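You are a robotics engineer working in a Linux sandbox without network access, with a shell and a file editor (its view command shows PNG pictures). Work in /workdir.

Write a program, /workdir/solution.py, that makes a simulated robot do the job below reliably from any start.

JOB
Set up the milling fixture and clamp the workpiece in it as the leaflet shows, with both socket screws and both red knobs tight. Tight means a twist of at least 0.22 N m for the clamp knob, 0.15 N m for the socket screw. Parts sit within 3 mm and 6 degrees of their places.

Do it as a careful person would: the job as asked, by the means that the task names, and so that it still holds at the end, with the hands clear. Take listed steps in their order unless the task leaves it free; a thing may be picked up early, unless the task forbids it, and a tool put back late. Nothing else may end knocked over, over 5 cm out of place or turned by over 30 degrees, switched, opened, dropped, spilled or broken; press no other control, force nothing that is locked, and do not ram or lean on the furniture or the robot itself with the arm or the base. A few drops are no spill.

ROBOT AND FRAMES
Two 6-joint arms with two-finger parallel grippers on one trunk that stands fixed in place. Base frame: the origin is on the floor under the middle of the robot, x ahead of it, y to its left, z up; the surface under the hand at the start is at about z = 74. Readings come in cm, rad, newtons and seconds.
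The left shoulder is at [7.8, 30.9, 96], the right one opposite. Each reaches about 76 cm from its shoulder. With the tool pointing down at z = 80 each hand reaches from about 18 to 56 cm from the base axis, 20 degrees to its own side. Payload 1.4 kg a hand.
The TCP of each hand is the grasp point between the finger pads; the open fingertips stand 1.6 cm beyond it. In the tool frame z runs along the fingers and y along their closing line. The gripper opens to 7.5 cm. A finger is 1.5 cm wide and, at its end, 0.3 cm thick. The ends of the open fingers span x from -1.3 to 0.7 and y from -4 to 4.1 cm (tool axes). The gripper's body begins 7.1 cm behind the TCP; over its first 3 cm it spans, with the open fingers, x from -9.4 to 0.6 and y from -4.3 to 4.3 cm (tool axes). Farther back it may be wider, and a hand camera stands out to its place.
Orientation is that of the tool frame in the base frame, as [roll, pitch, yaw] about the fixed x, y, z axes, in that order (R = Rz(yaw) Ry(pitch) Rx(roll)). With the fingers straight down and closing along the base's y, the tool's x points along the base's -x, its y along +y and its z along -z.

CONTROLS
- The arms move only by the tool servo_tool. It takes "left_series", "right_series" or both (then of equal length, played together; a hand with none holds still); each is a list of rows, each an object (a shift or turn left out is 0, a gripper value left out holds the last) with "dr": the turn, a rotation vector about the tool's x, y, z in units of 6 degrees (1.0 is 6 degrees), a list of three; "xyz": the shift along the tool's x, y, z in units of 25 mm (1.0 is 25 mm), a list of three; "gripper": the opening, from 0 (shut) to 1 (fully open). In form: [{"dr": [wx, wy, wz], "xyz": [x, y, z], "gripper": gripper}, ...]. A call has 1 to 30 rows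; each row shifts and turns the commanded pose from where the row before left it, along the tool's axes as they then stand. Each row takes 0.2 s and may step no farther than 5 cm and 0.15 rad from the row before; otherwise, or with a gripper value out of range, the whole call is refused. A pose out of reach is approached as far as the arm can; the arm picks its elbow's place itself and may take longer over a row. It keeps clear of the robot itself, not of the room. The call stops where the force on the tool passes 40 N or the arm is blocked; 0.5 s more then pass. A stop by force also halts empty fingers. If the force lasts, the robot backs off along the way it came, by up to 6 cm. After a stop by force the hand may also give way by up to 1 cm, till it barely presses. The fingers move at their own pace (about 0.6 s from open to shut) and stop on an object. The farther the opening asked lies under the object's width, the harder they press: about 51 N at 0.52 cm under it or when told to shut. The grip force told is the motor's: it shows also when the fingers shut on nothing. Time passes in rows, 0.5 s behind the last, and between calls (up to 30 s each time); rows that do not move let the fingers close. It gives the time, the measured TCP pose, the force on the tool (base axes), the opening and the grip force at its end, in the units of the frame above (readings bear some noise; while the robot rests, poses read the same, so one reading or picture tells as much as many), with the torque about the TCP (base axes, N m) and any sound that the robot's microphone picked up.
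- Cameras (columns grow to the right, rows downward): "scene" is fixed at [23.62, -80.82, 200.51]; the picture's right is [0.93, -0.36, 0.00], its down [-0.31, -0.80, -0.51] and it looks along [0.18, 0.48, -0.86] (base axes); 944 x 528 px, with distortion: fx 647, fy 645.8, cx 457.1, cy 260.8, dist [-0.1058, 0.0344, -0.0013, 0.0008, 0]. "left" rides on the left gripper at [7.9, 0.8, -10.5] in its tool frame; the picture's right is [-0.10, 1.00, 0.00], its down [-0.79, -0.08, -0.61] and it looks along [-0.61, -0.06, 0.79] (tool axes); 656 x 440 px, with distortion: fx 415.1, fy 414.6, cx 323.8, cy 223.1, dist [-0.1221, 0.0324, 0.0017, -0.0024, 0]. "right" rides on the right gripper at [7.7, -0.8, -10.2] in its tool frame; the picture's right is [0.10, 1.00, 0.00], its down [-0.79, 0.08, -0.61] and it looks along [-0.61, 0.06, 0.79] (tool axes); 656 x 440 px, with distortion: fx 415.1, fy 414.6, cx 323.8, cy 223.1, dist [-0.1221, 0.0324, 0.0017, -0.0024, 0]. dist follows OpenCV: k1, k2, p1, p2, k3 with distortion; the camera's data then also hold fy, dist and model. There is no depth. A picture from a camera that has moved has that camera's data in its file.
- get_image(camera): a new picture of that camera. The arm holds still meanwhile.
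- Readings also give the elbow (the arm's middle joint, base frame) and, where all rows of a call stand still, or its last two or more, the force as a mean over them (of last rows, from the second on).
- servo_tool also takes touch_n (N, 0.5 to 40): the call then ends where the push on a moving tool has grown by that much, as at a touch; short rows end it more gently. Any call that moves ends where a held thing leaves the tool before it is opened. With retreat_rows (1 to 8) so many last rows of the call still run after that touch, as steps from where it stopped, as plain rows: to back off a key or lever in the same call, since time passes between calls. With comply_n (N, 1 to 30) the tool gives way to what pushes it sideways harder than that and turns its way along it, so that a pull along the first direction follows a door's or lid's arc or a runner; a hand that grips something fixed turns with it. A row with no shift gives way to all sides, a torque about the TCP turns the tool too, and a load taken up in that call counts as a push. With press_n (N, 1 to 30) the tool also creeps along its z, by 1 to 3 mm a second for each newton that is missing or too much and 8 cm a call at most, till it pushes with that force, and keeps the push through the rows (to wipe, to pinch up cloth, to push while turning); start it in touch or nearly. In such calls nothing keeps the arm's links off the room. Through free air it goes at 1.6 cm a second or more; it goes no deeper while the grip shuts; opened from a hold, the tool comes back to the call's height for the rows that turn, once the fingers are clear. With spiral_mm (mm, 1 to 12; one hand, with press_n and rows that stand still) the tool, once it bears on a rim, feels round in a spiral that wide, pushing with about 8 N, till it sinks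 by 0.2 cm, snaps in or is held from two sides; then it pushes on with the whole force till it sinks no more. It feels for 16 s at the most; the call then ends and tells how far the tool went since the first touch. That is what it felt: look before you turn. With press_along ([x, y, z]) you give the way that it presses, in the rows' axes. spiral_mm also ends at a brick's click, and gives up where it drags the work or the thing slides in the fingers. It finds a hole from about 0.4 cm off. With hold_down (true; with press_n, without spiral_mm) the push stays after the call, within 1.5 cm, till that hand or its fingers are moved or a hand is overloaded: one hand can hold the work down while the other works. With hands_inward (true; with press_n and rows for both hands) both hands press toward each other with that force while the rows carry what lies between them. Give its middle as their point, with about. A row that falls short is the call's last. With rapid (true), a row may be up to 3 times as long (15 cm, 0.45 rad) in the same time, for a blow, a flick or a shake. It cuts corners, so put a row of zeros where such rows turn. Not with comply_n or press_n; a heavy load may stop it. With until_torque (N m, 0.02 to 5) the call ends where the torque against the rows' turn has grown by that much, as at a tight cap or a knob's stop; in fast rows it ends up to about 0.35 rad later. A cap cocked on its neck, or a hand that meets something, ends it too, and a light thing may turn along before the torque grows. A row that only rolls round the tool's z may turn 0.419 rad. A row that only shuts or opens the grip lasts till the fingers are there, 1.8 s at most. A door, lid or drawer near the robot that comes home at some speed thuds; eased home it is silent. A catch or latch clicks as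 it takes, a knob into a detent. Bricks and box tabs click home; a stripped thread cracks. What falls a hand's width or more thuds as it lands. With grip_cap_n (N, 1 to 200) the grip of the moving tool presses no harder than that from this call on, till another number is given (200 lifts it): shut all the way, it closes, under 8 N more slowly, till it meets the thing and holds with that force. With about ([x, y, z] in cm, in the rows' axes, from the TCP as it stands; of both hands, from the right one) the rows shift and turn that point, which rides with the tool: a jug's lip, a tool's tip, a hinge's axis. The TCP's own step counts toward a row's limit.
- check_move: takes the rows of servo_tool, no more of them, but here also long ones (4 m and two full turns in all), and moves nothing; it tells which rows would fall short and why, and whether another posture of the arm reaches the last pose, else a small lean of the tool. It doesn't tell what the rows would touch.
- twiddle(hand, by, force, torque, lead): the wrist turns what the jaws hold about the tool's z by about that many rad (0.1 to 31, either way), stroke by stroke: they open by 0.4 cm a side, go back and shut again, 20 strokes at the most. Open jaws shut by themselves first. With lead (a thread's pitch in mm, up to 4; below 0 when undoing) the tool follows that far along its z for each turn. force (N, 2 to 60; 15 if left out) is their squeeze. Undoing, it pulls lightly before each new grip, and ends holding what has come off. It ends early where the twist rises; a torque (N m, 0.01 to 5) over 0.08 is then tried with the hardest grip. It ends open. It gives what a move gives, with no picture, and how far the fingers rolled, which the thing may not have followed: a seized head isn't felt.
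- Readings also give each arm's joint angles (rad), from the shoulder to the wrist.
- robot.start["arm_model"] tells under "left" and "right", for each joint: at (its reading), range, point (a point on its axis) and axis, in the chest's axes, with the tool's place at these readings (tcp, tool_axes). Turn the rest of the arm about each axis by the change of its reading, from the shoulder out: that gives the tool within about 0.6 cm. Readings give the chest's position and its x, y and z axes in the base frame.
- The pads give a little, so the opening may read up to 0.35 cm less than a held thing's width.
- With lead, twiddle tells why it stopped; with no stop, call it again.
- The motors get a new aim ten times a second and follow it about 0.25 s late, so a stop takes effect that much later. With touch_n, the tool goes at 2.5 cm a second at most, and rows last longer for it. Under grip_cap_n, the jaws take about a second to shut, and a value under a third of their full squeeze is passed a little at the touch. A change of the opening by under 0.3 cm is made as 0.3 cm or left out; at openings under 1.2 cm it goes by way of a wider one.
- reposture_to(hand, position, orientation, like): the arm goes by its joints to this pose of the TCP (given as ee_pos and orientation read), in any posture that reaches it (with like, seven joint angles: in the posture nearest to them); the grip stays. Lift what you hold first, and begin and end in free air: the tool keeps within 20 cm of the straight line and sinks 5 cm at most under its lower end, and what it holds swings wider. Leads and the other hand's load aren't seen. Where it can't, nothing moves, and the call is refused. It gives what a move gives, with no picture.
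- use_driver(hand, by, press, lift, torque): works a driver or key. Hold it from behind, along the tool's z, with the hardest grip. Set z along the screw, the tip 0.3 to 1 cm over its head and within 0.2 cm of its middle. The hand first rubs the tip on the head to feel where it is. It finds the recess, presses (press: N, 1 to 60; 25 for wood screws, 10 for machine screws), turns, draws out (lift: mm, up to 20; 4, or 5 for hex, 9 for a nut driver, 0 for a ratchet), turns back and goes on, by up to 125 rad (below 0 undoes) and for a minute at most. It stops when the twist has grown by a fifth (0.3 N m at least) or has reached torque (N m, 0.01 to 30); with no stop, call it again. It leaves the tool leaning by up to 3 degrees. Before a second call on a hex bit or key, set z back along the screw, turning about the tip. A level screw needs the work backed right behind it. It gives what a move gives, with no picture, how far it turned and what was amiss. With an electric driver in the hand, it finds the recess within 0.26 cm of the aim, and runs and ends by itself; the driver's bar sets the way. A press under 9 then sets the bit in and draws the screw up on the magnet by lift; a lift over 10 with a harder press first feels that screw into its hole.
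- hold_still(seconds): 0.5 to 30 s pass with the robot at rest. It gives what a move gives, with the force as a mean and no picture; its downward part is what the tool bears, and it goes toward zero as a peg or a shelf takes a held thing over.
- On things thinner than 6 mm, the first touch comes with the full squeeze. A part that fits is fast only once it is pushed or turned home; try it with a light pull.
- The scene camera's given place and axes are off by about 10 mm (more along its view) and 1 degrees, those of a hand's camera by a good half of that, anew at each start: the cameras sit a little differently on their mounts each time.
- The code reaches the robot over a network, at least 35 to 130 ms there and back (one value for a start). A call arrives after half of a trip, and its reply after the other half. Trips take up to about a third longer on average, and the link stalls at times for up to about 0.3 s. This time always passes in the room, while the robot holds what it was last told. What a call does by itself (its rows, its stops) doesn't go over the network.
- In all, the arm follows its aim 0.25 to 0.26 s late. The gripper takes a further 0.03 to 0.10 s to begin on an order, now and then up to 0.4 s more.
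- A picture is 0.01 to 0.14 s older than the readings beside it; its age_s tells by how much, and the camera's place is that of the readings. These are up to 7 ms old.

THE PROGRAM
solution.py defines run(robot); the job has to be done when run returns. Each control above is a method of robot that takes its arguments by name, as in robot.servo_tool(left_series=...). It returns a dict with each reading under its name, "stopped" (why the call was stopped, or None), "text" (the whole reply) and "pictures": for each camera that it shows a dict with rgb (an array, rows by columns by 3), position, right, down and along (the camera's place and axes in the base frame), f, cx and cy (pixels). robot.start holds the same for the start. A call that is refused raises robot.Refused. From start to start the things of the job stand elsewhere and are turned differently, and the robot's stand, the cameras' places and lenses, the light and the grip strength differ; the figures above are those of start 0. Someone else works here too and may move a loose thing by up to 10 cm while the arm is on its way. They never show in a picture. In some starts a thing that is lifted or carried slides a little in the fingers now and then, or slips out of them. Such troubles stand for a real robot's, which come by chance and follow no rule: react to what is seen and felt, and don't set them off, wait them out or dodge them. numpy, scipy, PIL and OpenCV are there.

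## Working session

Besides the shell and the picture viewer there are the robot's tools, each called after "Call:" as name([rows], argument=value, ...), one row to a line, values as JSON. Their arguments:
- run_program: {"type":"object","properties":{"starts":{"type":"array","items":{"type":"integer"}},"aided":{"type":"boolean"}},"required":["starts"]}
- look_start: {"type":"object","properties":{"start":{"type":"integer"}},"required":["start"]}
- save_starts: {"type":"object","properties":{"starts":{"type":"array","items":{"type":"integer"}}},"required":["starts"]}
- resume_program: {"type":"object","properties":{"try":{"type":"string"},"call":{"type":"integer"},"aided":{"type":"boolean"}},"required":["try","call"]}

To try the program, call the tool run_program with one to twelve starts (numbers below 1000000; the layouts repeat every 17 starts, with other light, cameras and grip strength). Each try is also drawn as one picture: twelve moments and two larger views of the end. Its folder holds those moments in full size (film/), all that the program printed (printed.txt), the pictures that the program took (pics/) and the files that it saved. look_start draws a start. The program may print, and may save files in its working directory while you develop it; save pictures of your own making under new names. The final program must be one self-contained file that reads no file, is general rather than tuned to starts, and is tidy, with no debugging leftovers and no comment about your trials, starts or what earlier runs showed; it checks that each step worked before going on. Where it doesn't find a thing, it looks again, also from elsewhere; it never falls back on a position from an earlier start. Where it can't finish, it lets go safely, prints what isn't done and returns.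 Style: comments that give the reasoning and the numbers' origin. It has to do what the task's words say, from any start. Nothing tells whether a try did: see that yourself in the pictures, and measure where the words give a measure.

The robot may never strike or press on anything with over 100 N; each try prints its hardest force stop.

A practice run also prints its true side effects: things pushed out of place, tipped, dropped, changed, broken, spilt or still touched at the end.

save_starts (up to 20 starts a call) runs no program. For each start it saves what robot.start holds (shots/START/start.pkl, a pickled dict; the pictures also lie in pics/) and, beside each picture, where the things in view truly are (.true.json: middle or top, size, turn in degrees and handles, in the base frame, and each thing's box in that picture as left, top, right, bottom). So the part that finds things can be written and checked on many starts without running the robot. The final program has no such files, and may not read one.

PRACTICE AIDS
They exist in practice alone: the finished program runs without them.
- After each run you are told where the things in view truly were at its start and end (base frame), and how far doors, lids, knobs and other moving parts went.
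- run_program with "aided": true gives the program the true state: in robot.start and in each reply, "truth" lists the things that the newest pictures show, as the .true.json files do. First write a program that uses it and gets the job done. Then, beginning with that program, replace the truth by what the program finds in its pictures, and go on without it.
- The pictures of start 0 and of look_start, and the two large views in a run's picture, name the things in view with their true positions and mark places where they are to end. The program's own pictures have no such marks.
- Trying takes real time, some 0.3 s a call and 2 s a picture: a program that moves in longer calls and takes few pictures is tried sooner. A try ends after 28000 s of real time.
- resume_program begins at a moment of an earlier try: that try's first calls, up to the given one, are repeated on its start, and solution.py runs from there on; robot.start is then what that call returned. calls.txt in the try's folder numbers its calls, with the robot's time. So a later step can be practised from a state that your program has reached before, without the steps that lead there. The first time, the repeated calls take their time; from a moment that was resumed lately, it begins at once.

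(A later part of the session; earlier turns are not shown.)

```bash
cd /workdir && cat dev/src/78_moves.py dev/src/70_plan.py dev/rec.py
```

```text
# --------------------------------------------------------------------------- planning a part's way to its seat

TAKE_GAPE, LEAVE_GAPE = 1.4, .7     # how much wider than the part the fingers are, coming and going
RELAY_COST = 6.


def hover(shape, T):
    """How far over its grip the hand looks at a part: with the fingertips well over its top."""
    return max(3.5, np.ptp(apply(T, shape.points)[:, 2]) + 1.2)


def toll(shape, T):
    """The cost of putting a part down: on a narrow foot it is easily knocked over."""
    return RELAY_COST + (T[..., 2, 2] > .9) * (3 * (shape.pieces[0].half[0] < .6) + 5 * (shape is SCREW))


def reach(arm, places):
    return norm((places - apply(arm.stand, [arm.chain.base]))[..., :2])


class Move:
    """An arm brings a thing from the pose `start` to `end`, which may be a seat's.

    `grip` is the tool's pose in the thing's frame, `width` the thing's between the fingers.
    """

    def __init__(self, thing, start, arm, grip, width, end, seat=None):
        self.thing, self.start, self.end, self.seat = thing, start, end, seat
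        self.arm, self.grip, self.width = arm, grip, width


class Slide(Move):
    """A fingertip slides a thing by a `stroke` over the table, its aim `press` cm too low."""

    def __init__(self, thing, arm, tool, opening, end, stroke, press):
        super().__init__(thing, thing.T, arm, inv(thing.T) @ tool, opening, end)
        self.stroke, self.press = stroke, press


class Stop:
    """A pose in which a part may be taken or left, with the cost of each arm's grips there."""

    def __init__(self, cell, shape, T, thing=None, seat=None):
        self.cell, self.shape, self.T, self.thing, self.seat = cell, shape, T, thing, seat
        self.own = np.concatenate([grips.costs for _ in cell.arms for grips in GRIPS[shape]])
        self.rate(bool(thing or seat))

    def rate(self, exactly, without=()):
        gape, rises = TAKE_GAPE, np.array([0, .7, 1]) * hover(self.shape, self.T)
        if self.seat:
            gape, rises = LEAVE_GAPE, np.linspace(0, self.seat.entry - self.T[2, 3] + 1, 3)
        rated = [stances(arm, grips, self.T, gape, self.cell.obstacles(arm, (self.thing, *without)) if exactly else None, rises)
                 for arm in self.cell.arms for grips in GRIPS[self.shape]]
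        self.costs, self.twins = map(np.concatenate, zip(*rated))
        self.exact = exactly

    def move(self, index, end=None, seat=None):
        """The move that starts here with one of the grips."""
        start = self.twins[index]
        for arm, grips in itertools.product(self.cell.arms, GRIPS[self.shape]):
            if index < len(grips.poses):
                return Move(self.thing, start, arm, grips.poses[index], grips.width, end, seat)
            index -= len(grips.poses)


def sources(cell, things, worst):
    """The stops at which things can be taken at a cost under `worst`; failing that, askew."""
    def usable(stops):
        for stop in stops:
            stop.costs[stop.costs > worst] = np.inf
        return [stop for stop in stops if np.isfinite(stop.costs).any()]

    return (usable([Stop(cell, thing.shape, thing.T, thing) for thing in things])
            or usable([Stop(cell, thing.shape, about(thing.middle, rot(ASKEW * axis)) @ thing.T, thing)
                       for thing in things if not thing.shape.folds and thing.shape is not WASHER
                       for axis in (circle(12) if abs(thing.T[2, 2]) > .9 else (.7 * EZ, -.7 * EZ))]))


def table_spots(cell, shape, step, without=()):
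    """Places on the table that have room for a shape, and how much (up to 5 cm)."""
    spots = corners(np.arange(-16, 18, step), np.arange(-50, 51, step), [TABLE])
    room = np.min([thing.distance(spots + .5 * EZ) for thing in cell.obstacles(cell.arms[0], without)], 0) - shape.radius
    return spots[room > 1], np.minimum(room[room > 1], 5)


def awkwardness(arm, places):
    """At about 39 cm from its shoulder a hand can lean the most ways."""
    return .25 * np.maximum(abs(reach(arm, places) - 39), 3)


def relay_spots(cell, shape):
    """Roomy places on the table: one handy for each arm, and two for both."""
    spots, room = table_spots(cell, shape, 1.)
    awkward, chosen = [awkwardness(arm, spots) for arm in cell.arms], []
    for bother in (*awkward, np.maximum(*awkward), np.maximum(*awkward)):
        chosen.append(spots[(room - bother).argmax()])
        room[norm(spots - chosen[-1]) < 5] = -np.inf
    return chosen


def plan(cell, seat, starts):
    """The first move of the cheapest way from one of the stops to a seat, or None.

    Where no single grip suits both ends, the part is put down in between, up to three times:
    for the other arm, or to be turned. Those stops are rated roughly until a plan uses them.
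    """
    shape = seat.shape
    goal, relays = Stop(cell, shape, seat.at(seat.lowest), starts[0].thing, seat), []
    if min((start.costs + goal.own + goal.costs).min() for start in starts) > RELAY_COST + 7:
        relays = [Stop(cell, shape, shape.resting(R, spot)) for spot in relay_spots(cell, shape) for R in shape.attitudes(15)]
    stops = [goal] + relays
    tolls = np.array([0] + [toll(shape, stop.T) for stop in relays])
    while True:
        costs = np.array([stop.costs for stop in stops])
        onward, after = np.r_[0, np.full(len(relays), np.inf)], np.zeros(len(stops), int)
        for _ in range(4):
            leave = costs + (tolls + onward)[:, None]       # the cost from leaving it there with each grip
            where, rest = leave.argmin(0), leave.min(0) + goal.own
            grip = (costs + rest).argmin(1)
            onward[1:], after[1:] = (costs + rest).min(1)[1:], where[grip][1:]
        start = min(starts, key=lambda start: (start.costs + rest).min())
        index = (start.costs + rest).argmin()
        if np.isinf(start.costs[index] + rest[index]):
            return None
        chain = [where[index]]
        while chain[-1] and len(chain) < 5:
            chain.append(after[chain[-1]])
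        rough = [stops[k] for k in chain if not stops[k].exact]
        if not rough:
            DEV['plan'] = f'cost {start.costs[index] + rest[index]:.1f} r{len(chain) - 1}'
            return start.move(index, stops[chain[0]].twins[index], stops[chain[0]].seat)
        for stop in rough:
            stop.rate(True, [start.thing])


def landings(cell, move):
    """Poses on the table in which a move's part can be left, held as it is; the best first, with their costs."""
    arm, shape = move.arm, move.thing.shape
    spots, room = table_spots(cell, shape, 3., [move.thing])
    lying = np.concatenate([twins(shape, shape.resting(R, np.zeros(3))) for R in shape.attitudes(15)])
    ends = shifted(lying, spots[:, None])
    tools = ends @ move.grip
    slack = np.minimum(*(arm.slack(arm.angles(shifted(tools, rise * EZ))) for rise in (0, hover(shape, lying[0]))))
    cost = ((np.min([awkwardness(either, spots) for either in cell.arms], 0) - room)[:, None] + toll(shape, lying)
            + np.where((slack > .04) & (tools[..., 2, 2] < -.3), .12 / np.maximum(slack, .04), np.inf))
    best = cost.ravel().argsort()[:min(np.isfinite(cost).sum(), 1500)]
    if not len(best):
        return []
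    ends, tools = ends.reshape(-1, 4, 4)[best], tools.reshape(-1, 4, 4)[best]
    balls, things = hand_balls(min(move.width + TAKE_GAPE, FULL_OPENING), move.width), cell.obstacles(arm, [move.thing])
    cost = cost.ravel()[best] + np.maximum(*(cramp(arm, shifted(tools, rise * EZ), balls, things) for rise in (.2, 2.5)))
    return [(cost[k], ends[k]) for k in cost.argsort() if np.isfinite(cost[k])]


def fetch(cell, starts):
    """A move that only brings a part to a handier place on the table, or None."""
    options = []
    for start in starts:
        costs = start.costs + start.own
        for index in costs.argsort()[:min(np.isfinite(costs).sum(), 40):8]:
            move = start.move(index)
            for cost, move.end in landings(cell, move)[:1]:
                options.append((cost + costs[index], move))
    DEV['plan'] = 'fetch'
    return min(options, key=lambda option: option[0], default=(0, None))[1]


def remoteness(cell, shape, T, things):
    """A rating of how hard a part is to get at, which also holds where it can't be gripped.

    It counts how far out the wrist has to be, with the hand leaning up to 50 degrees, and
    how deep other things stand in the cone that the leaning hand fills.
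    """
    tools = np.concatenate([(twins(shape, T)[:, None] @ grips.poses[::7]).reshape(-1, 4, 4) for grips in GRIPS[shape]])
    awry = np.maximum(tools[:, 2, 2] + .64, abs(tools[:, 2, 1]) - .1)
    wrists = apply(tools[awry <= max(awry.min(), 0)], [[0, 0, -20]])
    far, arm = min(((reach(arm, wrists).min(), arm) for arm in cell.arms), key=lambda x: x[0])
    back, lengths = unit(level(apply(arm.stand, [arm.chain.base])[0, :2] - T[:2, 3])), np.arange(4, 17, 2)
    cone = T[:3, 3] + np.outer(lengths, unit(back + EZ))
    return .4 * max(far, 38) - clearance(cone[None], .5 * lengths, things, -np.inf, 0)[0]


def dragged(thing, point, way, facing=None):
    """A thing's poses, cm by cm, while a point of it is taken straight along `way`.

    The table's friction acts near its rim, so it swings round like a trailer. On a side
    with the inward normal `facing`, a finger slips once its push slants by 35 degrees.
    """
    poses = [thing.T]
    for travelled in range(14):
        lever = level((point + travelled * way - apply(poses[-1], [thing.shape.middle])[0])[:2])
        swing = np.cross(lever, way)[2] / ((.8 * thing.shape.radius) ** 2 + lever @ lever)
        if facing is not None:
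            if unit(way - swing * np.cross(EZ, lever)) @ facing < .82:
                break
            facing = turn(2, swing) @ facing
        poses.append(shifted(about(point + travelled * way, turn(2, swing)) @ poses[-1], way))
    return poses


def shoves(thing):
    """Ways to slide a thing: price, spots for the fingertips, direction, pressure (cm) and the thing's poses.

    Pushing from behind is the surest. What is too far for that is hooked by its largest hole; so far
    out, the arm presses with only 1 to 2 N for each cm that its aim lies too low.
    """
    shape, points = thing.shape, apply(thing.T, thing.shape.points)
    sides = ConvexHull(points[:, :2]).equations
    for way in circle(24):
        for x, y, radius in shape.holes[:1] if shape in FLAT else ():
            point = apply(thing.T, [[x, y, shape.height]]) + max(radius - .8, 0) * way
            yield 3, point, way, 5 if shape is WORKPIECE else 2.2, dragged(thing, point[0], way)
        across = np.cross(EZ, way)
        for share in (-.6, 0, .6) if shape.radius > 3 else (0,):
            start = level(thing.middle[:2], TABLE) + share * ((points - thing.middle) @ across).max() * across
            slopes = np.minimum(sides[:, :2] @ way[:2], -1e-9)
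            depths = np.where(slopes < -1e-6, -sides @ [*start[:2], 1] / slopes, -np.inf)
            point, facing = start + depths.max() * way, -level(sides[depths.argmax(), :2])
            yield 0, point - np.outer([1, 1.7, 2.5], way), way, 0, dragged(thing, point, way, facing if shape.radius > 3 else None)


def sliding_grip(cell, arm, opening, thing, spots, end):
    """The cost, first pose and stroke of the hand whose lower fingertip goes best from one of the spots to `end`."""
    outward = thing.middle - apply(arm.stand, [arm.chain.base])[0]
    R = attitude(*corners(np.arctan2(outward[1], outward[0]) + rad(np.arange(-48, 49, 12)),
                          rad(np.r_[0:30:10, 30:66:4]), rad(np.arange(-120, 121, 15))).T)
    tools, strokes = pose(spots[:, None] - lowest_corner(R, opening), R).reshape(-1, 4, 4), np.repeat(end - spots, len(R), 0)
    stages = [shifted(tools, .2 * EZ + step) for step in (0, hover(thing.shape, thing.T) * EZ, strokes / 2, strokes)]
    slack = np.min([arm.slack(arm.angles(stage)) for stage in stages], 0)
    cost = .5 * norm(strokes) - .5 * norm(strokes[0]) + 2 + 2 * tools[:, 2, 2] + np.where(slack > .02, .08 / np.maximum(slack, .02), np.inf)
    for k, stage in enumerate(stages):
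        if (open := np.isfinite(cost)).any():
            cost[open] += cramp(arm, stage[open], hand_balls(opening), cell.obstacles(arm, [thing] * (k > 1))) / 2
    return cost.min(), tools[cost.argmin()], strokes[cost.argmin()]


def slide_plan(cell, thing):
    """A move that slides or turns a part on the table so that it is easier to take, or None."""
    shape, things, options = thing.shape, cell.obstacles(cell.arms[0], [thing]), []
    for price, spots, way, press, poses in shoves(thing):
        X = apply(np.array(poses), shape.skin[::3])
        room = np.minimum(clearance(X, np.zeros(X.shape[1]), things, -np.inf, 4), (TABLE_HALF - abs(X[..., :2] - TABLE_MIDDLE)).min((1, 2)) - 5)
        free = np.cumprod(room >= np.minimum(room[0] + .15 * np.arange(len(room)) - .3, 1.2)).sum() - 1
        lengths = (8, 14) if press else (3, 6, 9, 14)        # a hook needs some way to take hold
        for length in {min(length, free) for length in lengths if free >= lengths[0]}:
            been = sum(norm(gap(poses[length], T) * [1, 1, 0, 8, 8, 8]) < 3 for T in cell.slid_from)
            rating = price + remoteness(cell, shape, poses[length], things) - .4 * room[length] + .05 * length + 3 * been
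            options.append((rating, spots, spots[0] + (length + .5) * way, press, poses[length]))
    moves = []
    for rating, spots, end, press, T in sorted(options, key=lambda option: option[0]):
        if len(moves) > 25 or any(total < rating + 3 for total, _ in moves):
            break
        for arm in cell.arms:
            # An open finger reaches round a tall thing, beside the hand; a hook takes the shut ones.
            for opening in (0,) if press else (0, FULL_OPENING):
                cost, tool, stroke = sliding_grip(cell, arm, opening, thing, spots, end)
                if np.isfinite(cost):
                    ease = min(Stop(cell, shape, T, thing).costs.min(), 10)
                    moves.append((rating + cost + ease + 2 * bool(opening), Slide(thing, arm, tool, opening, T, stroke, press)))
                    break
    DEV['plan'] = 'slide %.1f' % min([m[0] for m in moves], default=0)
    return min(moves, key=lambda option: option[0], default=(0, None))[1]
# --------------------------------------------------------------------------- keeping clear

def arm_balls(arm, q, hand):
    """Middles and radii of balls that fill the hand and the arm, for joint angles q (n x 6)."""
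    joints = apply(arm.stand, arm.chain.joints(q))
    share = np.array([0, .25, .5, .75, 1])[:, None]
    forearm = joints[:, 1:2] * (1 - share) + joints[:, 2:3] * share
    return (np.concatenate([apply(arm.tool(q), hand[:, :3]), forearm], 1),
            np.r_[hand[:, 3], [5.] * len(share)])


def clearance(X, radii, things, floor=TABLE, enough=3.):
    """The least room (cm, up to `enough`) that each set of balls X (n x m x 3) has."""
    room = np.minimum((X[..., 2] - radii).min(1) - floor, enough)
    reach = radii + enough
    low, high = (X - reach[:, None]).min((0, 1)), (X + reach[:, None]).max((0, 1))
    under = X[..., 2] - reach
    for thing in things:
        points = apply(thing.T, thing.shape.points)
        a, b = points.min(0), points.max(0)
        if (a < high).all() and (b > low).all():
            i, j = np.nonzero((under < b[2]) & (abs(X[..., 0] - (a[0] + b[0]) / 2) < reach + (b[0] - a[0]) / 2)
                              & (abs(X[..., 1] - (a[1] + b[1]) / 2) < reach + (b[1] - a[1]) / 2))
            np.minimum.at(room, i, thing.distance(X[i, j]) - radii[j])
    return room


def route(arm, start, goal, room_at, margin=1.5):
    """Joint angles from start to goal: up, across no higher than need be, and down; or None.

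    `room_at(q)` gives the clearance. Near the two ends the way may be as tight as they are.
    """
    span = max(abs(goal - start).max() / .1, norm(arm.tool(goal)[:3, 3] - arm.tool(start)[:3, 3]) / 1.5)
    share = np.linspace(0, 1, int(span) + 2)
    level_way = start + share[:, None] * (goal - start)
    ends = room_at(level_way[[0, -1]]) - .1
    needed = np.minimum(margin, np.minimum(ends[0] + .4 * share * span, ends[1] + .4 * (1 - share) * span))
    rises = np.r_[np.arange(-9, 12, 1.5), 12:31:3]
    grid = arm.chain.raised(level_way[:, None], rises)
    free = room_at(grid.reshape(-1, 6)).reshape(grid.shape[:2]) >= needed[:, None]
    free &= (arm.slack(grid) > .03) | (rises >= 0)
    # The cheapest chain of free cells; within a column it may climb while the cells are free.
    cost, came = np.where(rises == 0, 0, np.inf), []
    for column in free:
        stretch = np.where(column, np.cumsum(~column), np.nan)
        total = np.where(stretch[:, None] == stretch, cost + .3 * abs(rises[:, None] - rises), np.inf)
        cost = total.min(1) + .5 * rises
        came.append(total.argmin(1))
    chain = [list(rises).index(0)]
    if np.isinf(cost[chain[0]]):
        return None
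    for before in came[::-1]:
        chain.insert(0, before[chain[0]])
    height = arm.tool(level_way)[:, 2, 3]
    z = height + np.maximum(rises[chain[:-1]], rises[chain[1:]])
    z = np.minimum(np.maximum.accumulate(z), np.maximum.accumulate(z[::-1])[::-1])     # no dips
    way = arm.chain.raised(level_way, z - height)
    up, down = (arm.chain.raised(level_way[k], np.linspace(0, z[k] - height[k], int((z[k] - height[k]) / 1.5) + 2))
                for k in (0, -1))
    if ((room_at(way) < needed - .3).any() or arm.slack(way).min() < min(arm.slack(level_way).min(), .02) - .005
            or any(room_at(leg).min() < min(end, margin) - .15 for leg, end in zip((up, down), ends))):
        return None
    return np.vstack([up[1:], thinned(way), down[::-1][1:]])


def thinned(path, tolerance=.006):
    """The path without the points that lie about on the way between their neighbours."""
    if len(path) < 3:
        return path[1:]
    off = abs(path - np.linspace(path[0], path[-1], len(path))).max(1)
    worst = off.argmax()
    if off[worst] < tolerance:
        return path[-1:]
    return np.vstack([thinned(path[:worst + 1], tolerance), thinned(path[worst:], tolerance)])


import pickle, time, os, sys, traceback, io
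np.set_printoptions(precision=2, suppress=True, linewidth=200)
class Rec:
    """dev only: logs replies"""
    def __init__(self, robot, first=0):
        self.r=robot; self.Refused=robot.Refused; self.start=robot.start; self.log=[]; self.last=robot.start; self.first=first; self.pics=0; DEV['robot']=self
    def __getattr__(self, name):
        if name.startswith('__') or name in ('r','log'): raise AttributeError(name)
        def call(**k):
            try: x=getattr(self.r,name)(**k)
            except self.Refused as e:
                self.log.append((name,k,'REFUSED '+str(e))); LOG('REFUSED',name,e); raise
            y={a:b for a,b in x.items() if a!='pictures'}
            y['pictures']={c:{a:b for a,b in p.items() if a!='rgb'} for c,p in (x.get('pictures') or {}).items()}
            self.log.append((name,k,y))
            if 't' in x: self.last=x
            self.reply=x
            if x.get('stopped'): LOG('    STOPPED',x['stopped'])
            return x
        return call
    @property
    def n(self): return self.first+sum(not isinstance(x[2],str) for x in self.log)
    def dump(self):
        pickle.dump((dict(self.start),self.log),open('log.pkl','wb')); open('dev.txt','w').write('\n'.join(DEV['lines'])+'\n')
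DEV={'lines':[],'robot':None,'pic':0}
def _names():
    out={}
    for k,v in globals().items():
        if isinstance(v,Shape) or (isinstance(v,type) and v.__module__==Shape.__module__): out[id(v)]=k
    return out
def dumps(x):
    names=_names(); f=io.BytesIO()
    class P(pickle.Pickler):
        def persistent_id(self,o):
            if isinstance(o,Rec): return 'ROBOT'
            if isinstance(o,View): o.__dict__.pop('image',None); o.__dict__.pop('open',None)
            return names.get(id(o))
    P(f).dump(x); return f.getvalue()
def loads(b,robot=None):
    class U(pickle.Unpickler):
        def persistent_load(self,k): return robot if k=='ROBOT' else globals()[k]
    return U(io.BytesIO(b)).load()
def checkpoint(x,tag=''):
    n=DEV['robot'].n; open(f'ck_{n}.pkl','wb').write(dumps(x)); LOG(f'== ck {n} {tag}')
def LOG(*a,view=None,things=()):
    r=DEV['robot']
    if r is None: return
    line=f"{r.n:4d} {r.last.get('t',0):6.0f} "+' '.join(f'{x:.2f}' if isinstance(x,float) else str(x) for x in a)
    if view is not None:
        DEV['pic']+=1; tr=TRUTH(things[0]) if things else None
        if tr is not None: line+=f" ERR{(things[0].middle-tr[0]).round(2)} y{tr[1]:.0f} t{tr[2]:.0f}"; view.truth=tr
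        line+=f" #{DEV['pic']}"
        im=cv2.resize(view.rgb,None,fx=2,fy=2,interpolation=cv2.INTER_CUBIC); im=(255*(im/255.)**.7).astype(np.uint8)
        for t in things:
            for u,v in shown_edges(view,t)[1]*2+.5: im[max(int(v),0):int(v)+2,max(int(u),0):int(u)+2]=(255,0,255)
        u,v=(view.project([things[0].middle])[0]*2).astype(int) if things else view.size
        u,v=np.clip(u,260,im.shape[1]-260),np.clip(v,220,im.shape[0]-220)
        im=np.ascontiguousarray(im[v-220:v+220,u-260:u+260]); cv2.putText(im,f"#{DEV['pic']}",(5,20),0,.7,(255,255,0),2)
        cv2.imwrite(f"o_{DEV['pic']}.jpg",im[:,:,::-1])
        open(f"v_{DEV['pic']}.pkl",'wb').write(dumps((view,things)))
    DEV['lines'].append(line)
def guarded(robot,f):
    try: f()
    except Exception as e: LOG(traceback.format_exc()[-900:]); print(repr(e))
    finally: robot.dump()
def KEEP(name,x):
    if DEV['robot'] is not None: open(f"{name}_{DEV['robot'].n}.pkl",'wb').write(dumps(x))
def resumed(robot,run,n):
    robot=Rec(robot,n); c=loads(open(f'/workdir/runs/{run}/ck_{n}.pkl','rb').read(),robot); DEV['cell']=c; return robot,c
ORIGIN={0:(47,-5),1:(47,5),2:(42,-15),3:(52,-10),4:(42,-10),5:(42,-5),6:(52,-5),7:(47,-10),8:(47,-15),9:(52,0),10:(47,-5),11:(47,5),12:(52,-10),14:(52,-10),13:(42,-5),15:(42,0),16:(47,0)}
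def TRUTH(thing):
    """true middle (plate frame), yaw, tilt of the nearest thing of that kind"""
    r=DEV['robot']; t=r.reply.get('truth') if r and hasattr(r,'log') and r.log else None
    if not t: return None
    t=t['things'] if isinstance(t,dict) else t
    c=DEV.get('cell'); o=-c.arms[0].stand[:3,:3].T@c.arms[0].stand[:3,3]
    o=min((np.r_[x-.3,y,76] for x,y in ORIGIN.values()),key=lambda p:norm(p-o))
    own=[(np.array(x['centre'])-o,x['yaw'],x['tilt']) for x in t if x['name'].split()[-1]==thing.shape.name.split()[-1] and ('block' not in x['name'] or x['name']==thing.shape.name)]
    return min(own,key=lambda x:norm(x[0]-thing.middle)) if own else None
def auto(robot,*options):
    """resume from whichever (run, call) has this start's readings"""
    for run,n in options:
        st,log=pickle.load(open(f'/workdir/runs/{run}/log.pkl','rb')); rs=[x[2] for x in log if not isinstance(x[2],str)]
        first=int(open(f'/workdir/runs/{run}/dev.txt').read().split()[-1]) if 0 else 0
        if any('t' in r and abs(r['t']-robot.start['t'])<.3 and norm(np.subtract(r['left_ee_pos'],robot.start['left_ee_pos']))+norm(np.subtract(r['right_ee_pos'],robot.start['right_ee_pos']))<.5 for r in rs if 't' in robot.start): return resumed(robot,run,n)
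    raise KeyError(list(robot.start))
```

```bash
cd /workdir && cat dev/src/40_shapes.py dev/src/72_grips.py; cat dev/t27.py
```

```text
# --------------------------------------------------------------------------- shapes
# All sizes (cm) were measured on the things themselves. The plate, in its own frame:

POST_HOLES = np.array([[0, 10.8], [0, -10.8]])          # blue rings
PIN_HOLES = np.array([[1.5, 3.8], [-1.5, -3.8]])        # yellow rings
BUTTON_HOLES = np.array([[-1.5, 3.8], [1.5, -3.8]])     # black rings
BALL_HOLES = np.array([[6.6, -5.8]])                    # white ring
TAPPED_HOLES = np.array([[6.6, 6.4], [6.6, 2.8]])
STUDS = np.array([[0, 7.8], [0, -7.8]])
HOLES = np.vstack([POST_HOLES, PIN_HOLES, BUTTON_HOLES, BALL_HOLES, TAPPED_HOLES])
PLATE_X, PLATE_Y = (-5, 9), (-13, 13)
RING_RADIUS, RING_HEIGHT = .87, .06
STUD_TOP = 6.03

# A finger, in the tool frame, is a plate: straight on the camera's side, slanting on the other.
FINGER = np.array([[1.6, -.7, .3],          # z, its edge away from the camera, thickness
                   [-1, -3.2, .6],
                   [-5, -7.3, 1.9],
                   [-7.1, -9.4, 1.9]])
FINGER_EDGE = .7
FINGERTIPS = np.array([[.62, -3.9, 1.48], [.62, 3.9, 1.48]])    # the open fingers' corners


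def level(xy, z=0.):
    xy = np.asarray(xy, float)
    return np.concatenate([xy, np.full(xy.shape[:-1] + (1,), z)], -1)


def circle(count):
    angle = np.arange(count) * 2 * np.pi / count
    return np.c_[np.cos(angle), np.sin(angle), 0 * angle]


def corners(x, y, z):
    return np.array(list(itertools.product(x, y, z)), float)


def hand_outline(opening):
    """Convex point clouds that cover what the hand camera sees of the hand."""
    clouds = [corners((-9.4, 1.3), (-6, 6), (-5.9, -9))]
    for side in (-1, 1):
        rings = [corners((back, FINGER_EDGE), side * (opening / 2 + np.array([0, thick])), [z])
                 for z, back, thick in FINGER]
        clouds += [np.vstack(pair) for pair in zip(rings, rings[1:])]
    return clouds


def lowest_corner(R, opening):
    """The fingertips' lowest corner, from the TCP, for tool axes R (... x 3 x 3)."""
    z, back, thick = FINGER[0]
    ends = corners((back, FINGER_EDGE), np.array([-1, 1]) * (opening / 2 + thick), [z]) @ np.swapaxes(R, -1, -2)
    return np.take_along_axis(ends, ends[..., 2:].argmin(-2, keepdims=True), -2)[..., 0, :]


def hand_balls(opening, shut=None):
    """Balls (x, y, z, radius) that fill the hand, its fingers anywhere from `shut` to `opening`.

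    Those far from the fingertips are 0.6 cm too large: small turns move them more.
    """
    balls = []
    inner = opening if shut is None else shut
    for z in (1.45, 1, .5, 0, -.6, -1.3, -2.1, -3, -4, -5.2, -6.4):
        back, thick = (np.interp(-z, -FINGER[:, 0], FINGER[:, k]) for k in (1, 2))
        r = thick / 2
        for x in np.linspace(back + r, FINGER_EDGE - r, int((FINGER_EDGE - back) / (.45 + 1.2 * r)) + 2):
            for y in np.linspace(inner, opening, int((opening - inner) / (1.2 + 2 * r) + .9) + 1) / 2 + r:
                balls += [[x, y, z, r], [x, -y, z, r]]
    balls += [[*p, 2.1] for p in corners(np.linspace(-7.9, -.8, 4), np.linspace(-4, 4, 5), [-8.6])]
    balls += [[-4.4, 0, z, 4.6] for z in (-13, -16.6)]                      # motor and wrist
    balls += [[*(p @ turn(1, rad(37.6)) + [8.6, 0, -11.4]), 1] for p in corners((-.8, .8), (-1.4, 0, 1.4), (-.8, .8))]   # camera
    balls += [[x, 0, -12.5, 2] for x in (1.5, 4, 6.5)]                      # its stalk
    return np.array(balls)


class Piece:
    """A convex piece of a thing, with its faces' planes and points along its edges."""

    def __init__(self, colour, points, turned=False):
        self.colour, self.points, self.turned = colour, np.asarray(points, float), turned
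        low, high = self.points.min(0), self.points.max(0)
        self.middle, self.half = (low + high) / 2, (high - low) / 2
        hull = ConvexHull(self.points)
        self.planes = np.unique(hull.equations.round(6), axis=0)
        # Each row of `edges`: a point, the edge's direction and length there, its two faces' normals.
        edges = []
        for face, corner in np.argwhere(hull.neighbors > np.arange(len(hull.neighbors))[:, None]):
            normals = hull.equations[[face, hull.neighbors[face, corner]], :3]
            if normals[0] @ normals[1] < .9999:
                a, b = self.points[np.delete(hull.simplices[face], corner)]
                count = min(int(norm(b - a) / .2) + 1, 40)
                edges += [np.r_[a + (b - a) * (k + .5) / count, (b - a) / count, normals.ravel()] for k in range(count)]
        self.edges = np.array(edges)

    def distance(self, X):
        """Distance of points from the box or cylinder round the piece; below 0 inside."""
        if self.colour == "paper":
            return (X @ self.planes[:, :3].T + self.planes[:, 3]).max(-1)
        d = abs(X - self.middle)
        if self.turned:
            d = np.stack([np.hypot(d[..., 0], d[..., 1]), d[..., 2]], -1) - self.half[::2]
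        else:
            d = d - self.half
        return norm(np.maximum(d, 0)) + np.minimum(d.max(-1), 0)

    def hides(self, eye, X):
        """Whether the piece lies between the eye and each point."""
        height = self.planes[:, :3] @ eye + self.planes[:, 3] + .02
        slope = (X - eye) @ self.planes[:, :3].T
        with np.errstate(divide="ignore", invalid="ignore"):
            crossing = -height / slope
        enters = np.where(slope < 0, crossing, 0).max(1, initial=0)
        return enters < np.where(slope >= 0, crossing, 1).min(1, initial=1)


def turned(colour, *profile, at=(0, 0)):
    """A piece from its (radius, height) pairs."""
    return Piece(colour, np.vstack([r * circle(24) + [*at, z] for r, z in profile]), True)


def block(colour, x, y, z):
    return Piece(colour, corners(x, y, z))


def box(colour, length, width, height):
    return block(colour, (-length / 2, length / 2), (-width / 2, width / 2), (0, height))


class Shape:
    """A kind of thing, the right way up, with the origin in the middle of its underside.

    `holes` are (x, y, radius), right through. `folds` is how many turned copies look the
    same; 0 for a round thing. `rests` are the (roll, pitch) in degrees at which it can lie.
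    """

    def __init__(self, name, pieces, holes=(), folds=1, rests=(), colour=None, grams=0):
        self.name, self.pieces, self.holes, self.folds, self.grams = name, pieces, holes, folds, grams
        self.rests = [turn(1, rad(pitch)) @ turn(0, rad(roll)) for roll, pitch in ((0, 0), *rests)]
        self.colour = colour or pieces[-1].colour
        self.points = np.vstack([piece.points for piece in pieces])
        self.middle = (self.points.min(0) + self.points.max(0)) / 2
        self.radius = norm(self.points - self.middle).max()
        self.height = self.points[:, 2].max()
        ring = circle(20)
        rims = [np.c_[[x, y, z] + r * ring, np.cross(EZ, ring) * r * np.pi / 10, np.tile(np.r_[up, up], (20, 1))]
                for x, y, r in holes for z, up in ((self.height, EZ), (0, -EZ))]
        # Bare steel mirrors the table and hardly shows: beside a coloured piece its edges count half.
        faint = lambda piece: np.repeat([1, .5 if piece.colour == "steel" != self.colour else 1, 1, 1], 3)
        self.edges = np.vstack([piece.edges * faint(piece) for piece in pieces] + rims)
        # Some points all over its outside, for the clearance when it is carried.
        self.skin = self.edges[np.unique(np.round(self.edges[:, :3] / .7), axis=0, return_index=True)[1], :3]

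    def resting(self, R, place):
        """The pose with the axes R whose middle is over `place` and whose lowest point is at its height."""
        T = pose(place - R @ self.middle, R)
        return shifted(T, EZ * (place[2] - apply(T, self.points)[:, 2].min()))

    def attitudes(self, step=10, rests=None):
        """The different ways it can lie, every so many degrees."""
        for rest in rests or self.rests:
            span = 360 if abs(rest[2, 2]) < .99 else 360 / self.folds if self.folds else 1
            yield from turn(2, rad(np.arange(0, span, step))) @ rest

    def outline(self, eye):
        """The edges that show from a point: outlines, creases over 35 degrees and holes' rims."""
        X, first, second = self.edges[:, :3], self.edges[:, 6:9], self.edges[:, 9:]
        a, b = ((eye - X) * first).sum(1) > 0, ((eye - X) * second).sum(1) > 0
        bend = (first * second).sum(1)
        edges = self.edges[(a != b) | (a & ((bend < .82) | (bend > .9999)))]
        for piece in self.pieces if len(self.pieces) > 1 else ():
            edges = edges[~piece.hides(eye, edges[:, :3])]
        return edges


class Thing:
    def __init__(self, shape, T):
        self.shape, self.T = shape, T

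    @property
    def middle(self):
        return apply(self.T, [self.shape.middle])[0]

    def distance(self, X):
        X = apply(inv(self.T), X)
        return np.min([piece.distance(X) for piece in self.shape.pieces], axis=0)

    def hides(self, eye, X):
        eye, X = apply(inv(self.T), [eye])[0], apply(inv(self.T), X)
        return np.any([piece.hides(eye, X) for piece in self.shape.pieces], axis=0)


def peg(name, colour, top, *more):
    """The pins, buttons, posts and the ball all have the same shank and the same collar."""
    return Shape(name, [turned("steel", (.42, 0), (.5, .08), (.5, 1.2)), turned(colour, (.8, 1.2), (.8, top)), *more],
                 folds=0, rests=[(0, 90)] + [(0, 180)] * (not more), colour=colour)


BUTTON = peg("rest button", "black", 2.4)
POST = peg("heel post", "blue", 4.2)
PIN = peg("shoulder pin", "yellow", 2.4, turned("yellow", (.49, 2.4), (.49, 3.3), (.42, 3.6), (.27, 3.9)))
BALL = peg("tooling ball", "steel", 2.4, turned("steel", (.3, 2.4), (.3, 3.1)),
           turned("steel", *[(.6 * np.sin(a), 3.6 - .6 * np.cos(a)) for a in np.linspace(.4, 2.95, 7)]))
SCREW = Shape("socket screw", [turned("black", (.27, 0), (.39, .12), (.39, 2.2)), turned("black", (.65, 2.2), (.65, 3))],
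              folds=0, rests=[(0, 81), (0, 180)])
WASHER = Shape("washer", [turned("yellow", (1.1, 0), (1.1, .8))], [(0, 0, .47)], folds=0)
LOBES = circle(48) * (1.65 + .15 * np.cos(np.arange(48) * np.pi / 4))[:, None]
KNOB = Shape("clamp knob", [turned("steel", (.9, 0), (.9, 1.1)),
                            Piece("red", np.vstack([size * LOBES + z * EZ for size, z in
                                                    ((.92, 1.1), (1, 1.23), (1, 2.2), (.9, 2.4))]), True)],
             folds=6, rests=[(0, 180), (90, 0)])
# A convex piece spans the hollows between the lobes; no edge is to be seen there.
KNOB.edges = KNOB.edges[(np.cos(6 * np.arctan2(*KNOB.edges[:, 1::-1].T)) > -.1) | (norm(KNOB.edges[:, :2]) < 1)]
BLOCK = Shape("setting block", [box("yellow", 6, 2.4, 1.6)], [(-1.8, 0, .5), (1.8, 0, .5)], folds=2, rests=[(90, 0)])
WORKPIECE = Shape("workpiece", [box("steel", 11.2, 5.6, 1.8)], [(0, 0, 1.5), (3.8, -1.5, .55), (-3.8, 1.5, .55)],
                  folds=2, grams=280)       # the only part whose weight matters
STRAP = Shape("strap clamp", [Piece("black", np.vstack([corners((-4.1, 3.5), (-1.2, 1.2), (0, .6)),     # nose at +x
                                                        corners((-4.1, 2.3), (-1.2, 1.2), [1.2])]))],
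              [(0, 0, .53)])
FLAT = (WASHER, BLOCK, WORKPIECE, STRAP)

# Things that are only in the way.
PLUG_BLOCK = Shape("plug block", [box("wood", 18, 8.8, 2)], folds=2)
KEY_BLOCK = Shape("key block", [box("wood", 17, 5, 3)], folds=2)
KEY = Shape("hex key", [turned("steel", (.35, 0), (.35, 8.2)), block("yellow", (-3.6, 3.6), (-.9, .9), (8.2, 10))], folds=2)
LEAFLET = Shape("leaflet", [Piece("paper", np.vstack([corners((0, 20), (-21.5, 21.5), [0]),     # from its foot
                                                      corners((12, 14), (-21.5, 21.5), [27])]))])
PLATE = Shape("plate", [block("plate", PLATE_X, PLATE_Y, (TABLE, 0)),
                        block("plate", PLATE_X, (-15, 15), (TABLE, TABLE + .6))])
STUD = Shape("stud", [turned("steel", (.39, 0), (.39, STUD_TOP - .18), (.29, STUD_TOP))])
TRUNK = Shape("trunk", [block("black", (-15, 18.5), (-44, 44), (0, 91)),    # in the base frame
                        block("black", (-15, 6), (-7, 7), (0, 170))])
HAND = Shape("hand", [block("black", (-9.4, 1), (-6, 6), (-21, 1.6)), block("black", (0, 10), (-2, 2), (-14, -10))])
# Until it has been looked at, all up to 14 cm over the table or over 62 cm ahead counts as taken.
UNSEEN = Shape("unseen", [block("black", (18, 120), (-120, 120), (0, 88)),
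                          block("black", (62, 120), (-120, 120), (0, 170))])


# --------------------------------------------------------------------------- ways to hold a part

class Grips:
    """Ways to pinch a shape across one width: tool poses in the shape's frame, and their costs.

    The pads close along the y axis of `frame` and touch the shape within the ranges `x` and
    `z` there. The wider the touch is spread, the better the grip resists twisting.
    """

    def __init__(self, shape, width, x, z, frame=np.eye(4), extra=0):
        self.shape, self.width = shape, width
        touch = corners(np.linspace(*x, int((x[1] - x[0]) / .2) + 1), [0], np.linspace(*z, 13))
        anchors = corners(np.linspace(*x, int((x[1] - x[0]) / 1.6) // 2 * 2 + 3)[1:-1], [0], [max(np.mean(z), z[1] - .8)])
        steepest = 180 if len(shape.rests) > 1 and shape.folds in (0, 6) else 66
        R = turn(1, rad(np.arange(-steepest, min(steepest + 1, 180), 6.))) @ DOWN
        if shape.folds == 1 or width == shape.height:       # no twin has the camera on the other side
            R = np.concatenate([R, turn(2, np.pi) @ R])
        # The anchor lies on the finger's last 1.3 cm.
        spots = corners((-.5, -.25, 0, .25, .5) if x[1] - x[0] < 1 else (-.4, 0, .4), [0], (1.45, 1.3, 1.1, .9, .6, .3))
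        poses = (pose(anchors[:, None, None], R[:, None]) @ pose(-spots)).reshape(-1, 4, 4)
        on = apply(inv(poses), touch)
        inside = np.min([1.6 - on[..., 2], on[..., 2] + 1, FINGER_EDGE - on[..., 0], (on[..., 0] - on[..., 2] + 2.3) * .7], 0)
        weight = np.clip(inside / .3, 0, 1) + 1e-6
        middle = weight @ touch / weight.sum(1)[:, None]
        spread = np.sqrt((weight * norm(touch - middle[:, None]) ** 2).sum(1) / weight.sum(1))
        hanging = abs(middle[:, 0])
        cost = extra + (.5 + (.03 + shape.grams / 1500) * hanging) / (spread + .05) + 1 - np.minimum(weight.sum(1) / 12, 1)
        good = (spread > .09) & (weight.sum(1) > 3)
        self.poses, self.costs = frame @ poses[good], cost[good]


ASKEW = .45                 # rad by which the pads may meet a round part askew; shutting, they square it up
ACROSS = turn(2, np.pi / 2)
ALL_GRIPS = [*(Grips(shape, 1.6, (0, 0), (1.2, 2.4)) for shape in (BUTTON, PIN, BALL)),
             Grips(POST, 1.6, (0, 0), (1.2, 4.2)), Grips(PIN, 1, (0, 0), (2.4, 3.4), extra=2),
             Grips(SCREW, 1.3, (0, 0), (2.2, 3)), Grips(WASHER, 2.2, (0, 0), (0, .8)),
             Grips(KNOB, 3.2, (-.8, .8), (1.2, 2.2)), Grips(STRAP, 2.4, (-4.1, 3.1), (0, 1.2)),
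             Grips(BLOCK, 2.4, (-3, 3), (0, 1.6)), Grips(BLOCK, 6, (-1.2, 1.2), (0, 1.6), pose(R=ACROSS)),
             Grips(WORKPIECE, 5.6, (-5.6, 5.6), (0, 1.8)),
             # What lies across the arm's way can be taken by its two ends.
             *(Grips(shape, shape.height, (-.2, .2), (-.25, .25), pose(shape.middle, shape.rests[1].T @ ACROSS), extra=1)
               for shape in (SCREW, BUTTON, PIN, POST, BALL))]
GRIPS = {shape: [grips for grips in ALL_GRIPS if grips.shape is shape] for shape in EXPECTED}


def twins(shape, T):
    """The poses that look like T. For a round thing that lies, the two with its y axis level."""
    if shape.folds or abs(T[2, 2]) > .9:
        count = shape.folds or 24
        return T @ pose(R=turn(2, np.arange(count) * 2 * np.pi / count))
    return T @ pose(R=turn(2, np.arctan2(T[2, 1], T[2, 0]) + np.array([0, np.pi])))


def cramp(arm, tools, balls, things):
    """The cost of too little room. The fingertips may come close to what lies flat under them."""
    X, radii = arm_balls(arm, arm.angles(tools), balls)
    tips = np.r_[balls[:, 2] > .9, np.zeros(len(radii) - len(balls), bool)]
    body = clearance(X[:, ~tips], radii[~tips], things, TABLE, 1.)
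    under = clearance(X[:, tips], radii[tips], things, TABLE, .4)
    beside = clearance(X[:, tips] + .3 * EZ, radii[tips], things, TABLE, .7)
    room = np.minimum(body + .15, beside + .3)
    return np.where((np.minimum(body, under) > .04) & (beside > .12), 1.5 * (1 / np.maximum(room, .1) - 1) + .05 / np.maximum(under, .04), np.inf)


def stances(arm, grips, T, gape, things, rises):
    """For each grip, the least cost of holding the part at T, and the twin of T that has it.

    The hand must have room there and `rises` over it, with the fingers up to `gape` wider
    than the part. The cost is infinite where it hasn't, and grows near limits and obstacles.
    Without `things` only the table counts, which is much quicker.
    """
    copies = twins(grips.shape, T)
    tools = copies[:, None] @ grips.poses
    balls = hand_balls(min(grips.width + gape, FULL_OPENING), grips.width)
    upward = tools[:1 if abs(T[2, 2]) > .999 else None, :, 2]
    low = (upward[..., :3] @ balls[:, :3].T - balls[:, 3]).min(-1) + upward[..., 3] - TABLE
    cost = np.full(tools.shape[:2], np.inf)
    twin, grip = np.nonzero((abs(tools[..., 2, 1]) < ASKEW + .01) & (low > .04))
    slack = np.min([arm.slack(arm.angles(shifted(tools[twin, grip], rise * EZ))) for rise in rises], 0)
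    cost[twin, grip] = np.where(slack > .04, .12 / np.maximum(slack, .04), np.inf)
    for failed in arm.failures:
        cost += 1.5 * (norm((tools - failed)[..., :3, :].reshape(*cost.shape, 12) * np.tile([1, 1, 1, .1], 3)) < .45)
    # From less than 28 degrees above, the camera tells distances poorly.
    cost += (np.maximum(.47 - tools[..., 2, :3] @ unit(arm.eye[:3, 3] - 1.3 * EZ), 0) / .2) ** 2
    if things is None:
        cost += .05 / np.clip(low, .04, .4)
        return cost.min(0), copies[cost.argmin(0)]
    # Clearance takes the longest to work out: each grip's twins are tried best first, till one has room.
    best, chosen, every = np.full(cost.shape[1], np.inf), np.zeros(cost.shape[1], int), np.arange(cost.shape[1])
    for twin in cost.argsort(0):
        grip = np.nonzero(cost[twin, every] < best - .5)[0]
        if len(grip):
            twin = twin[grip]
            total = cost[twin, grip] + np.max([cramp(arm, shifted(tools[twin, grip], rise * EZ), balls, things)
                                               for rise in rises], 0)
            better = total < best[grip]
            best[grip[better]], chosen[grip[better]] = total[better], twin[better]
    return best, copies[chosen]


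class Seat(Thing):
    """A part's place. Coming down, the part meets its guide at the height `entry` and is let go
    at `release`. A threaded one then rests at `start`, and is screwed down from there."""

    def __init__(self, shape, place, z, entry, start=None, release=None, yaw=0):
        super().__init__(shape, pose(level(place, z), turn(2, rad(yaw))))
        self.entry, self.start = entry, start or z
        self.release = release or self.start
        # What is set down is pressed a little; what falls the last bit may be held that much too low.
        self.aim, self.lowest = (release, release - .4) if release else (self.start - .35, self.start)
        self.part, self.caught, self.turns = None, False, 0.

    def at(self, z):
        return shifted(self.T, EZ * (z - self.T[2, 3]))


def leaflet_steps():
    """The places, in the leaflet's order.

    The collars stand 1.2 cm high and carry the workpiece (1.8 cm), on which the straps
    (1.2 cm) and then the washers (0.8 cm) lie.
    """
    pegs = lambda shape, holes: [Seat(shape, hole, -1.2, 0) for hole in holes]
    return [[Seat(BLOCK, TAPPED_HOLES.mean(0), 0, 0, yaw=90)],
            [Seat(SCREW, hole, -.6, 1.6, start=-.1) for hole in TAPPED_HOLES],
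            pegs(PIN, PIN_HOLES) + pegs(BUTTON, BUTTON_HOLES),
            pegs(BALL, BALL_HOLES) + pegs(POST, POST_HOLES),
            [Seat(WORKPIECE, (0, 0), 1.2, 2.7, yaw=90)],
            [Seat(STRAP, stud, 3, STUD_TOP, yaw=-90 * np.sign(stud[1])) for stud in STUDS],
            [Seat(WASHER, stud, 4.2, STUD_TOP, release=4.7) for stud in STUDS],
            [Seat(KNOB, stud, 5, STUD_TOP, start=5.72) for stud in STUDS]]


from data import *
import glob
for run in sorted(glob.glob('/workdir/runs/0[23]*')):
    if int(run.split('/')[-1][:3])<int(sys.argv[1]) or not os.path.exists(run+'/log.pkl'): continue
    s=int(run.split('start')[1].split('_')[0]); x,y=ORIGIN[s%17]; o=np.array([x-.3,y,76])
    st,log=pickle.load(open(f'{run}/log.pkl','rb')); log=[x for x in log if not isinstance(x[2],str)]
    def scr(y,near=None):
        c=[(np.array(t['centre'])-o,t['tilt']) for t in y.get('truth',[]) if 'socket' in t['name']]
        return min(c,key=lambda c:norm(c[0]-near)) if c else None
    def blk(y):
        c=[np.array(t['centre'])-o for t in y.get('truth',[]) if 'setting' in t['name']]; return c[0] if c else np.zeros(3)
    prev={}
    for n,(name,k,y) in enumerate(log):
        if name!='servo_tool': continue
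        side='left' if 'left_series' in k else 'right'; op=y[side+'_opening']
        if 1.0<prev.get(side,0)<1.3 and 1.4<op<1.75 and 'truth' in y:
            p=np.array(y[side+'_ee_pos'])-o
            h=min(level(TAPPED_HOLES),key=lambda h:norm((h-(scr(log[n-1][2],p) or [p])[0])[:2]))
            if norm((h-p)[:2])<5 and scr(y,h):
                def f(m):
                    c=scr(log[m][2],h+1.4*EZ); return f"{(c[0]-h)[0]:4.1f},{(c[0]-h)[1]:4.1f},{c[0][2]:3.1f}/{c[1]:<2.0f}" if c else '-'
                moves=[m for m in range(n-12,n) if log[m][0]=='servo_tool'][-4:]
                print(run[-11:].replace('_start',':'),n+1,side[0],*[f(m) for m in moves],'|',f(n),f(n+2),'blk %.1f'%norm(blk(log[n+2][2])-blk(log[n-1][2])),'F',np.array(log[moves[-2]][2][side+'_ft_force']).round())
        prev[side]=op
```

```bash
cd /workdir && cat dev/lg.sh; ls runs | tail -12; grep -n -A3 "through" runs/036_start37/dev.txt | cut -c1-170 | head -30; grep -A3 "through" runs/036_start42/dev.txt | cut -c1-170 | head -40
```

```text
#!/bin/bash
# dev/lg.sh RUN [from-call] [to-call]
awk -v a=${2:-0} -v b=${3:-99999} '($1+0>=a && $1+0<=b)' /workdir/runs/$1/dev.txt | sed -E 's/array//g; s/np.float64//g; s/ +/ /g; s/\[ /[/g; s/([^0-9])0\./\1./g; s/ \]/]/g' | cut -c1-${W:-170}
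034_start3
034_start8
035_start20
035_start23
035_start24
035_start25
035_start27
035_start29
035_start31
035_start33
036_start37
036_start42
22: 200    371   through [-0.57 -0.19  0.27] [-2.   0.   0.9]
23- 203    376   down 2 [-0.04  0.03] [ 0.4 -0.2  0. ] 0.67 [0.17 0.14 0.02] [-2.4 -1.1  2.3]
24- 205    377   hand 0.00 [0. 0. 0.] reg 129 0.71 [-0.1  -0.12 -0.04] at [ 0.06  0.09 -1.63] ERR[ 1.55 26.48  2.97] y126 t81 #11
25- 211    385   check 0.71 [-0.01  0.  ] 0.00 ERR[ 1.49 26.4   2.9 ] y126 t81 #12
--
38: 247    447   through [-0.48 -0.1   0.51] [-0.7  0.2  1.6]
39- 249    451   down 1 [ 0.01 -0.04] [ 0.3  0.1 -0.3] 1.08 [-0.03  0.14  0.07] [-6.1 -1.7  5.3]
40- 251    453   hand 0.00 [0. 0. 0.] reg 177 0.77 [-0.13 -0.14 -0.06] at [-0.1   0.04 -1.67] ERR[-0.1   0.02  0.03] y-128 t0 #18
41- 257    460   check 0.66 [-0.01 -0.01] 0.00 ERR[-0.01 -0.01 -0.  ] y-128 t0 #19
 244    435   through [-0.09 -0.01  1.55] [-1.6  0.9  5. ]
 247    438   hand 1.00 [-0.06  0.06 -0.42] reg 64 0.57 [-0.2   0.6   0.08] at [-0.26 -0.2   1.39] ERR[0.06 0.29 0.09] y152 t12 #13
 251    443   poise 4 [0.02 0.01] [ 0.6  0.4 -0.1] 1.67
 253    444   hand 1.00 [-0.06  0.06 -0.49] reg 55 0.54 [-0.17  0.55  0.08] at [0.53 0.41 1.35] ERR[ 0.11  0.25 -0.05] y152 t12 #14
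--
 269    466   through [-0.2  -0.53  0.42] [-0.6 -0.5  0.6]
 273    471   down 3 [0.   0.05] [1.1 0.9 0.1] 0.42 [0.1  0.06 0.15] [-2.5 -1.2  5.7]
 275    473   hand 1.00 [-0.04  0.05 -0.03] reg 133 0.86 [-0.03  0.08  0.02] at [ 0.33 -0.43 -1.7 ] ERR[ 0.24 -0.17 -0.3 ] y153 t11 #15
 280    480   down 3 [-0.04  0.09] [0.1 0.1 0.1] 0.54 [-0.1   0.12 -0.15] [-2.1 -1.8  3.6]
--
 505    966   through [-0.43 -0.26  0.5 ] [-0.8 -0.6  1.1]
 508    971   down 2 [-0.02  0.02] [-0.1 -0.3  0.2] 0.73 [-0.14 -0.08  0.04] [-4.5 -2.6  6.3]
 510    972   hand 0.00 [0. 0. 0.] reg 88 0.57 [ 0.06  0.   -0.01] at [-0.11 -0.1  -1.63] ERR[-0.12 -0.09  0.07] y158 t0 #40
 516    979   check 0.62 [ 0.01 -0.01] 0.00 ERR[ 0.01 -0.01 -0.  ] y158 t0 #41
--
 623   1142   through [1.19 0.17 1.54] [-1.2 -0.9  3.3]
 624   1144 TROUBLE the socket screw won't go in
 629   1155   hand 0.90 [-0.05 -0.03 -0.73] reg 0 0.00 [-0. -0.  0.] at  ERR[ 0.18 -0.13  0.04] y-80 t95 #52
 632   1160   laid [ 0.01 -0.17  0.21 -0.    0.    0.  ]
--
 684   1239   through [0.78 0.21 1.45] [ 0.5 -3.   5.7]
 685   1241 TROUBLE the socket screw won't go in
 690   1250   hand 0.66 [-0.03  0.01  2.36] reg 0 0.00 [ 0.   -0.01 -0.  ] at  ERR[ -7.77 -35.37  -1.68] y158 t0 #60
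 692   1254   laid [ 0.12 -0.19  0.22 -0.01  0.    0.01]
--
 737   1323   through [1.03 0.37 1.65] [-3.6 -0.8  3.9]
 740   1326   hand 0.97 [-0.05  0.06 -0.25] reg 60 0.71 [-0.26 -0.12  0.2 ] at [1.74 0.3  2.83] ERR[-0.07  0.14  0.03] y-106 t5 #66
 746   1334   poise 6 [0.02 0.02] [0.7 0.6 0. ] 1.24
 747   1336   probe [0.76 0.3  0.02] [-4.7 -1.3  4. ]
--
 812   1436   through [0.84 0.4  1.69] [-3.1 -1.2  3.8]
 815   1440   hand 1.00 [ 0.24 -0.01  4.26] reg 78 0.87 [-0.05 -0.1   0.04] at [1.09 0.54 1.68] ERR[-0.01 -0.12  0.17] y-121 t10 #74
 824   1450   poise 9 [-0.    0.03] [-1.5  0.4  0.1] 1.03
 826   1452   hand 1.00 [ 0.03 -0.09 -0.32] reg 91 0.91 [-0.03 -0.29  0.09] at [1.23 0.12 0.91] ERR[ 0.01 -0.14  0.31] y-121 t3 #75
--
 873   1531   through [0.56 0.15 0.86] [-3.2  0.5  3.9]
 881   1542   down 7 [-0.05  0.09] [ 0.5  0.4 -0. ] 1.13 [0.46 0.03 0.98] [-2.8  0.   9.6]
 883   1543   hand 0.76 [-0.08 -0.01 -1.53] reg 190 0.84 [-0.09  0.02 -0.12] at [ 0.47  0.1  -0.9 ] ERR[ 0.05  0.02 -0.1 ] y-108 t2 #81
 887   1550   down 2 [-0.   -0.05] [ 0.8  0.4 -0.4] 1.25 [ 0.54 -0.1   1.11] [-2.8 -2.6 10.7]
--
```

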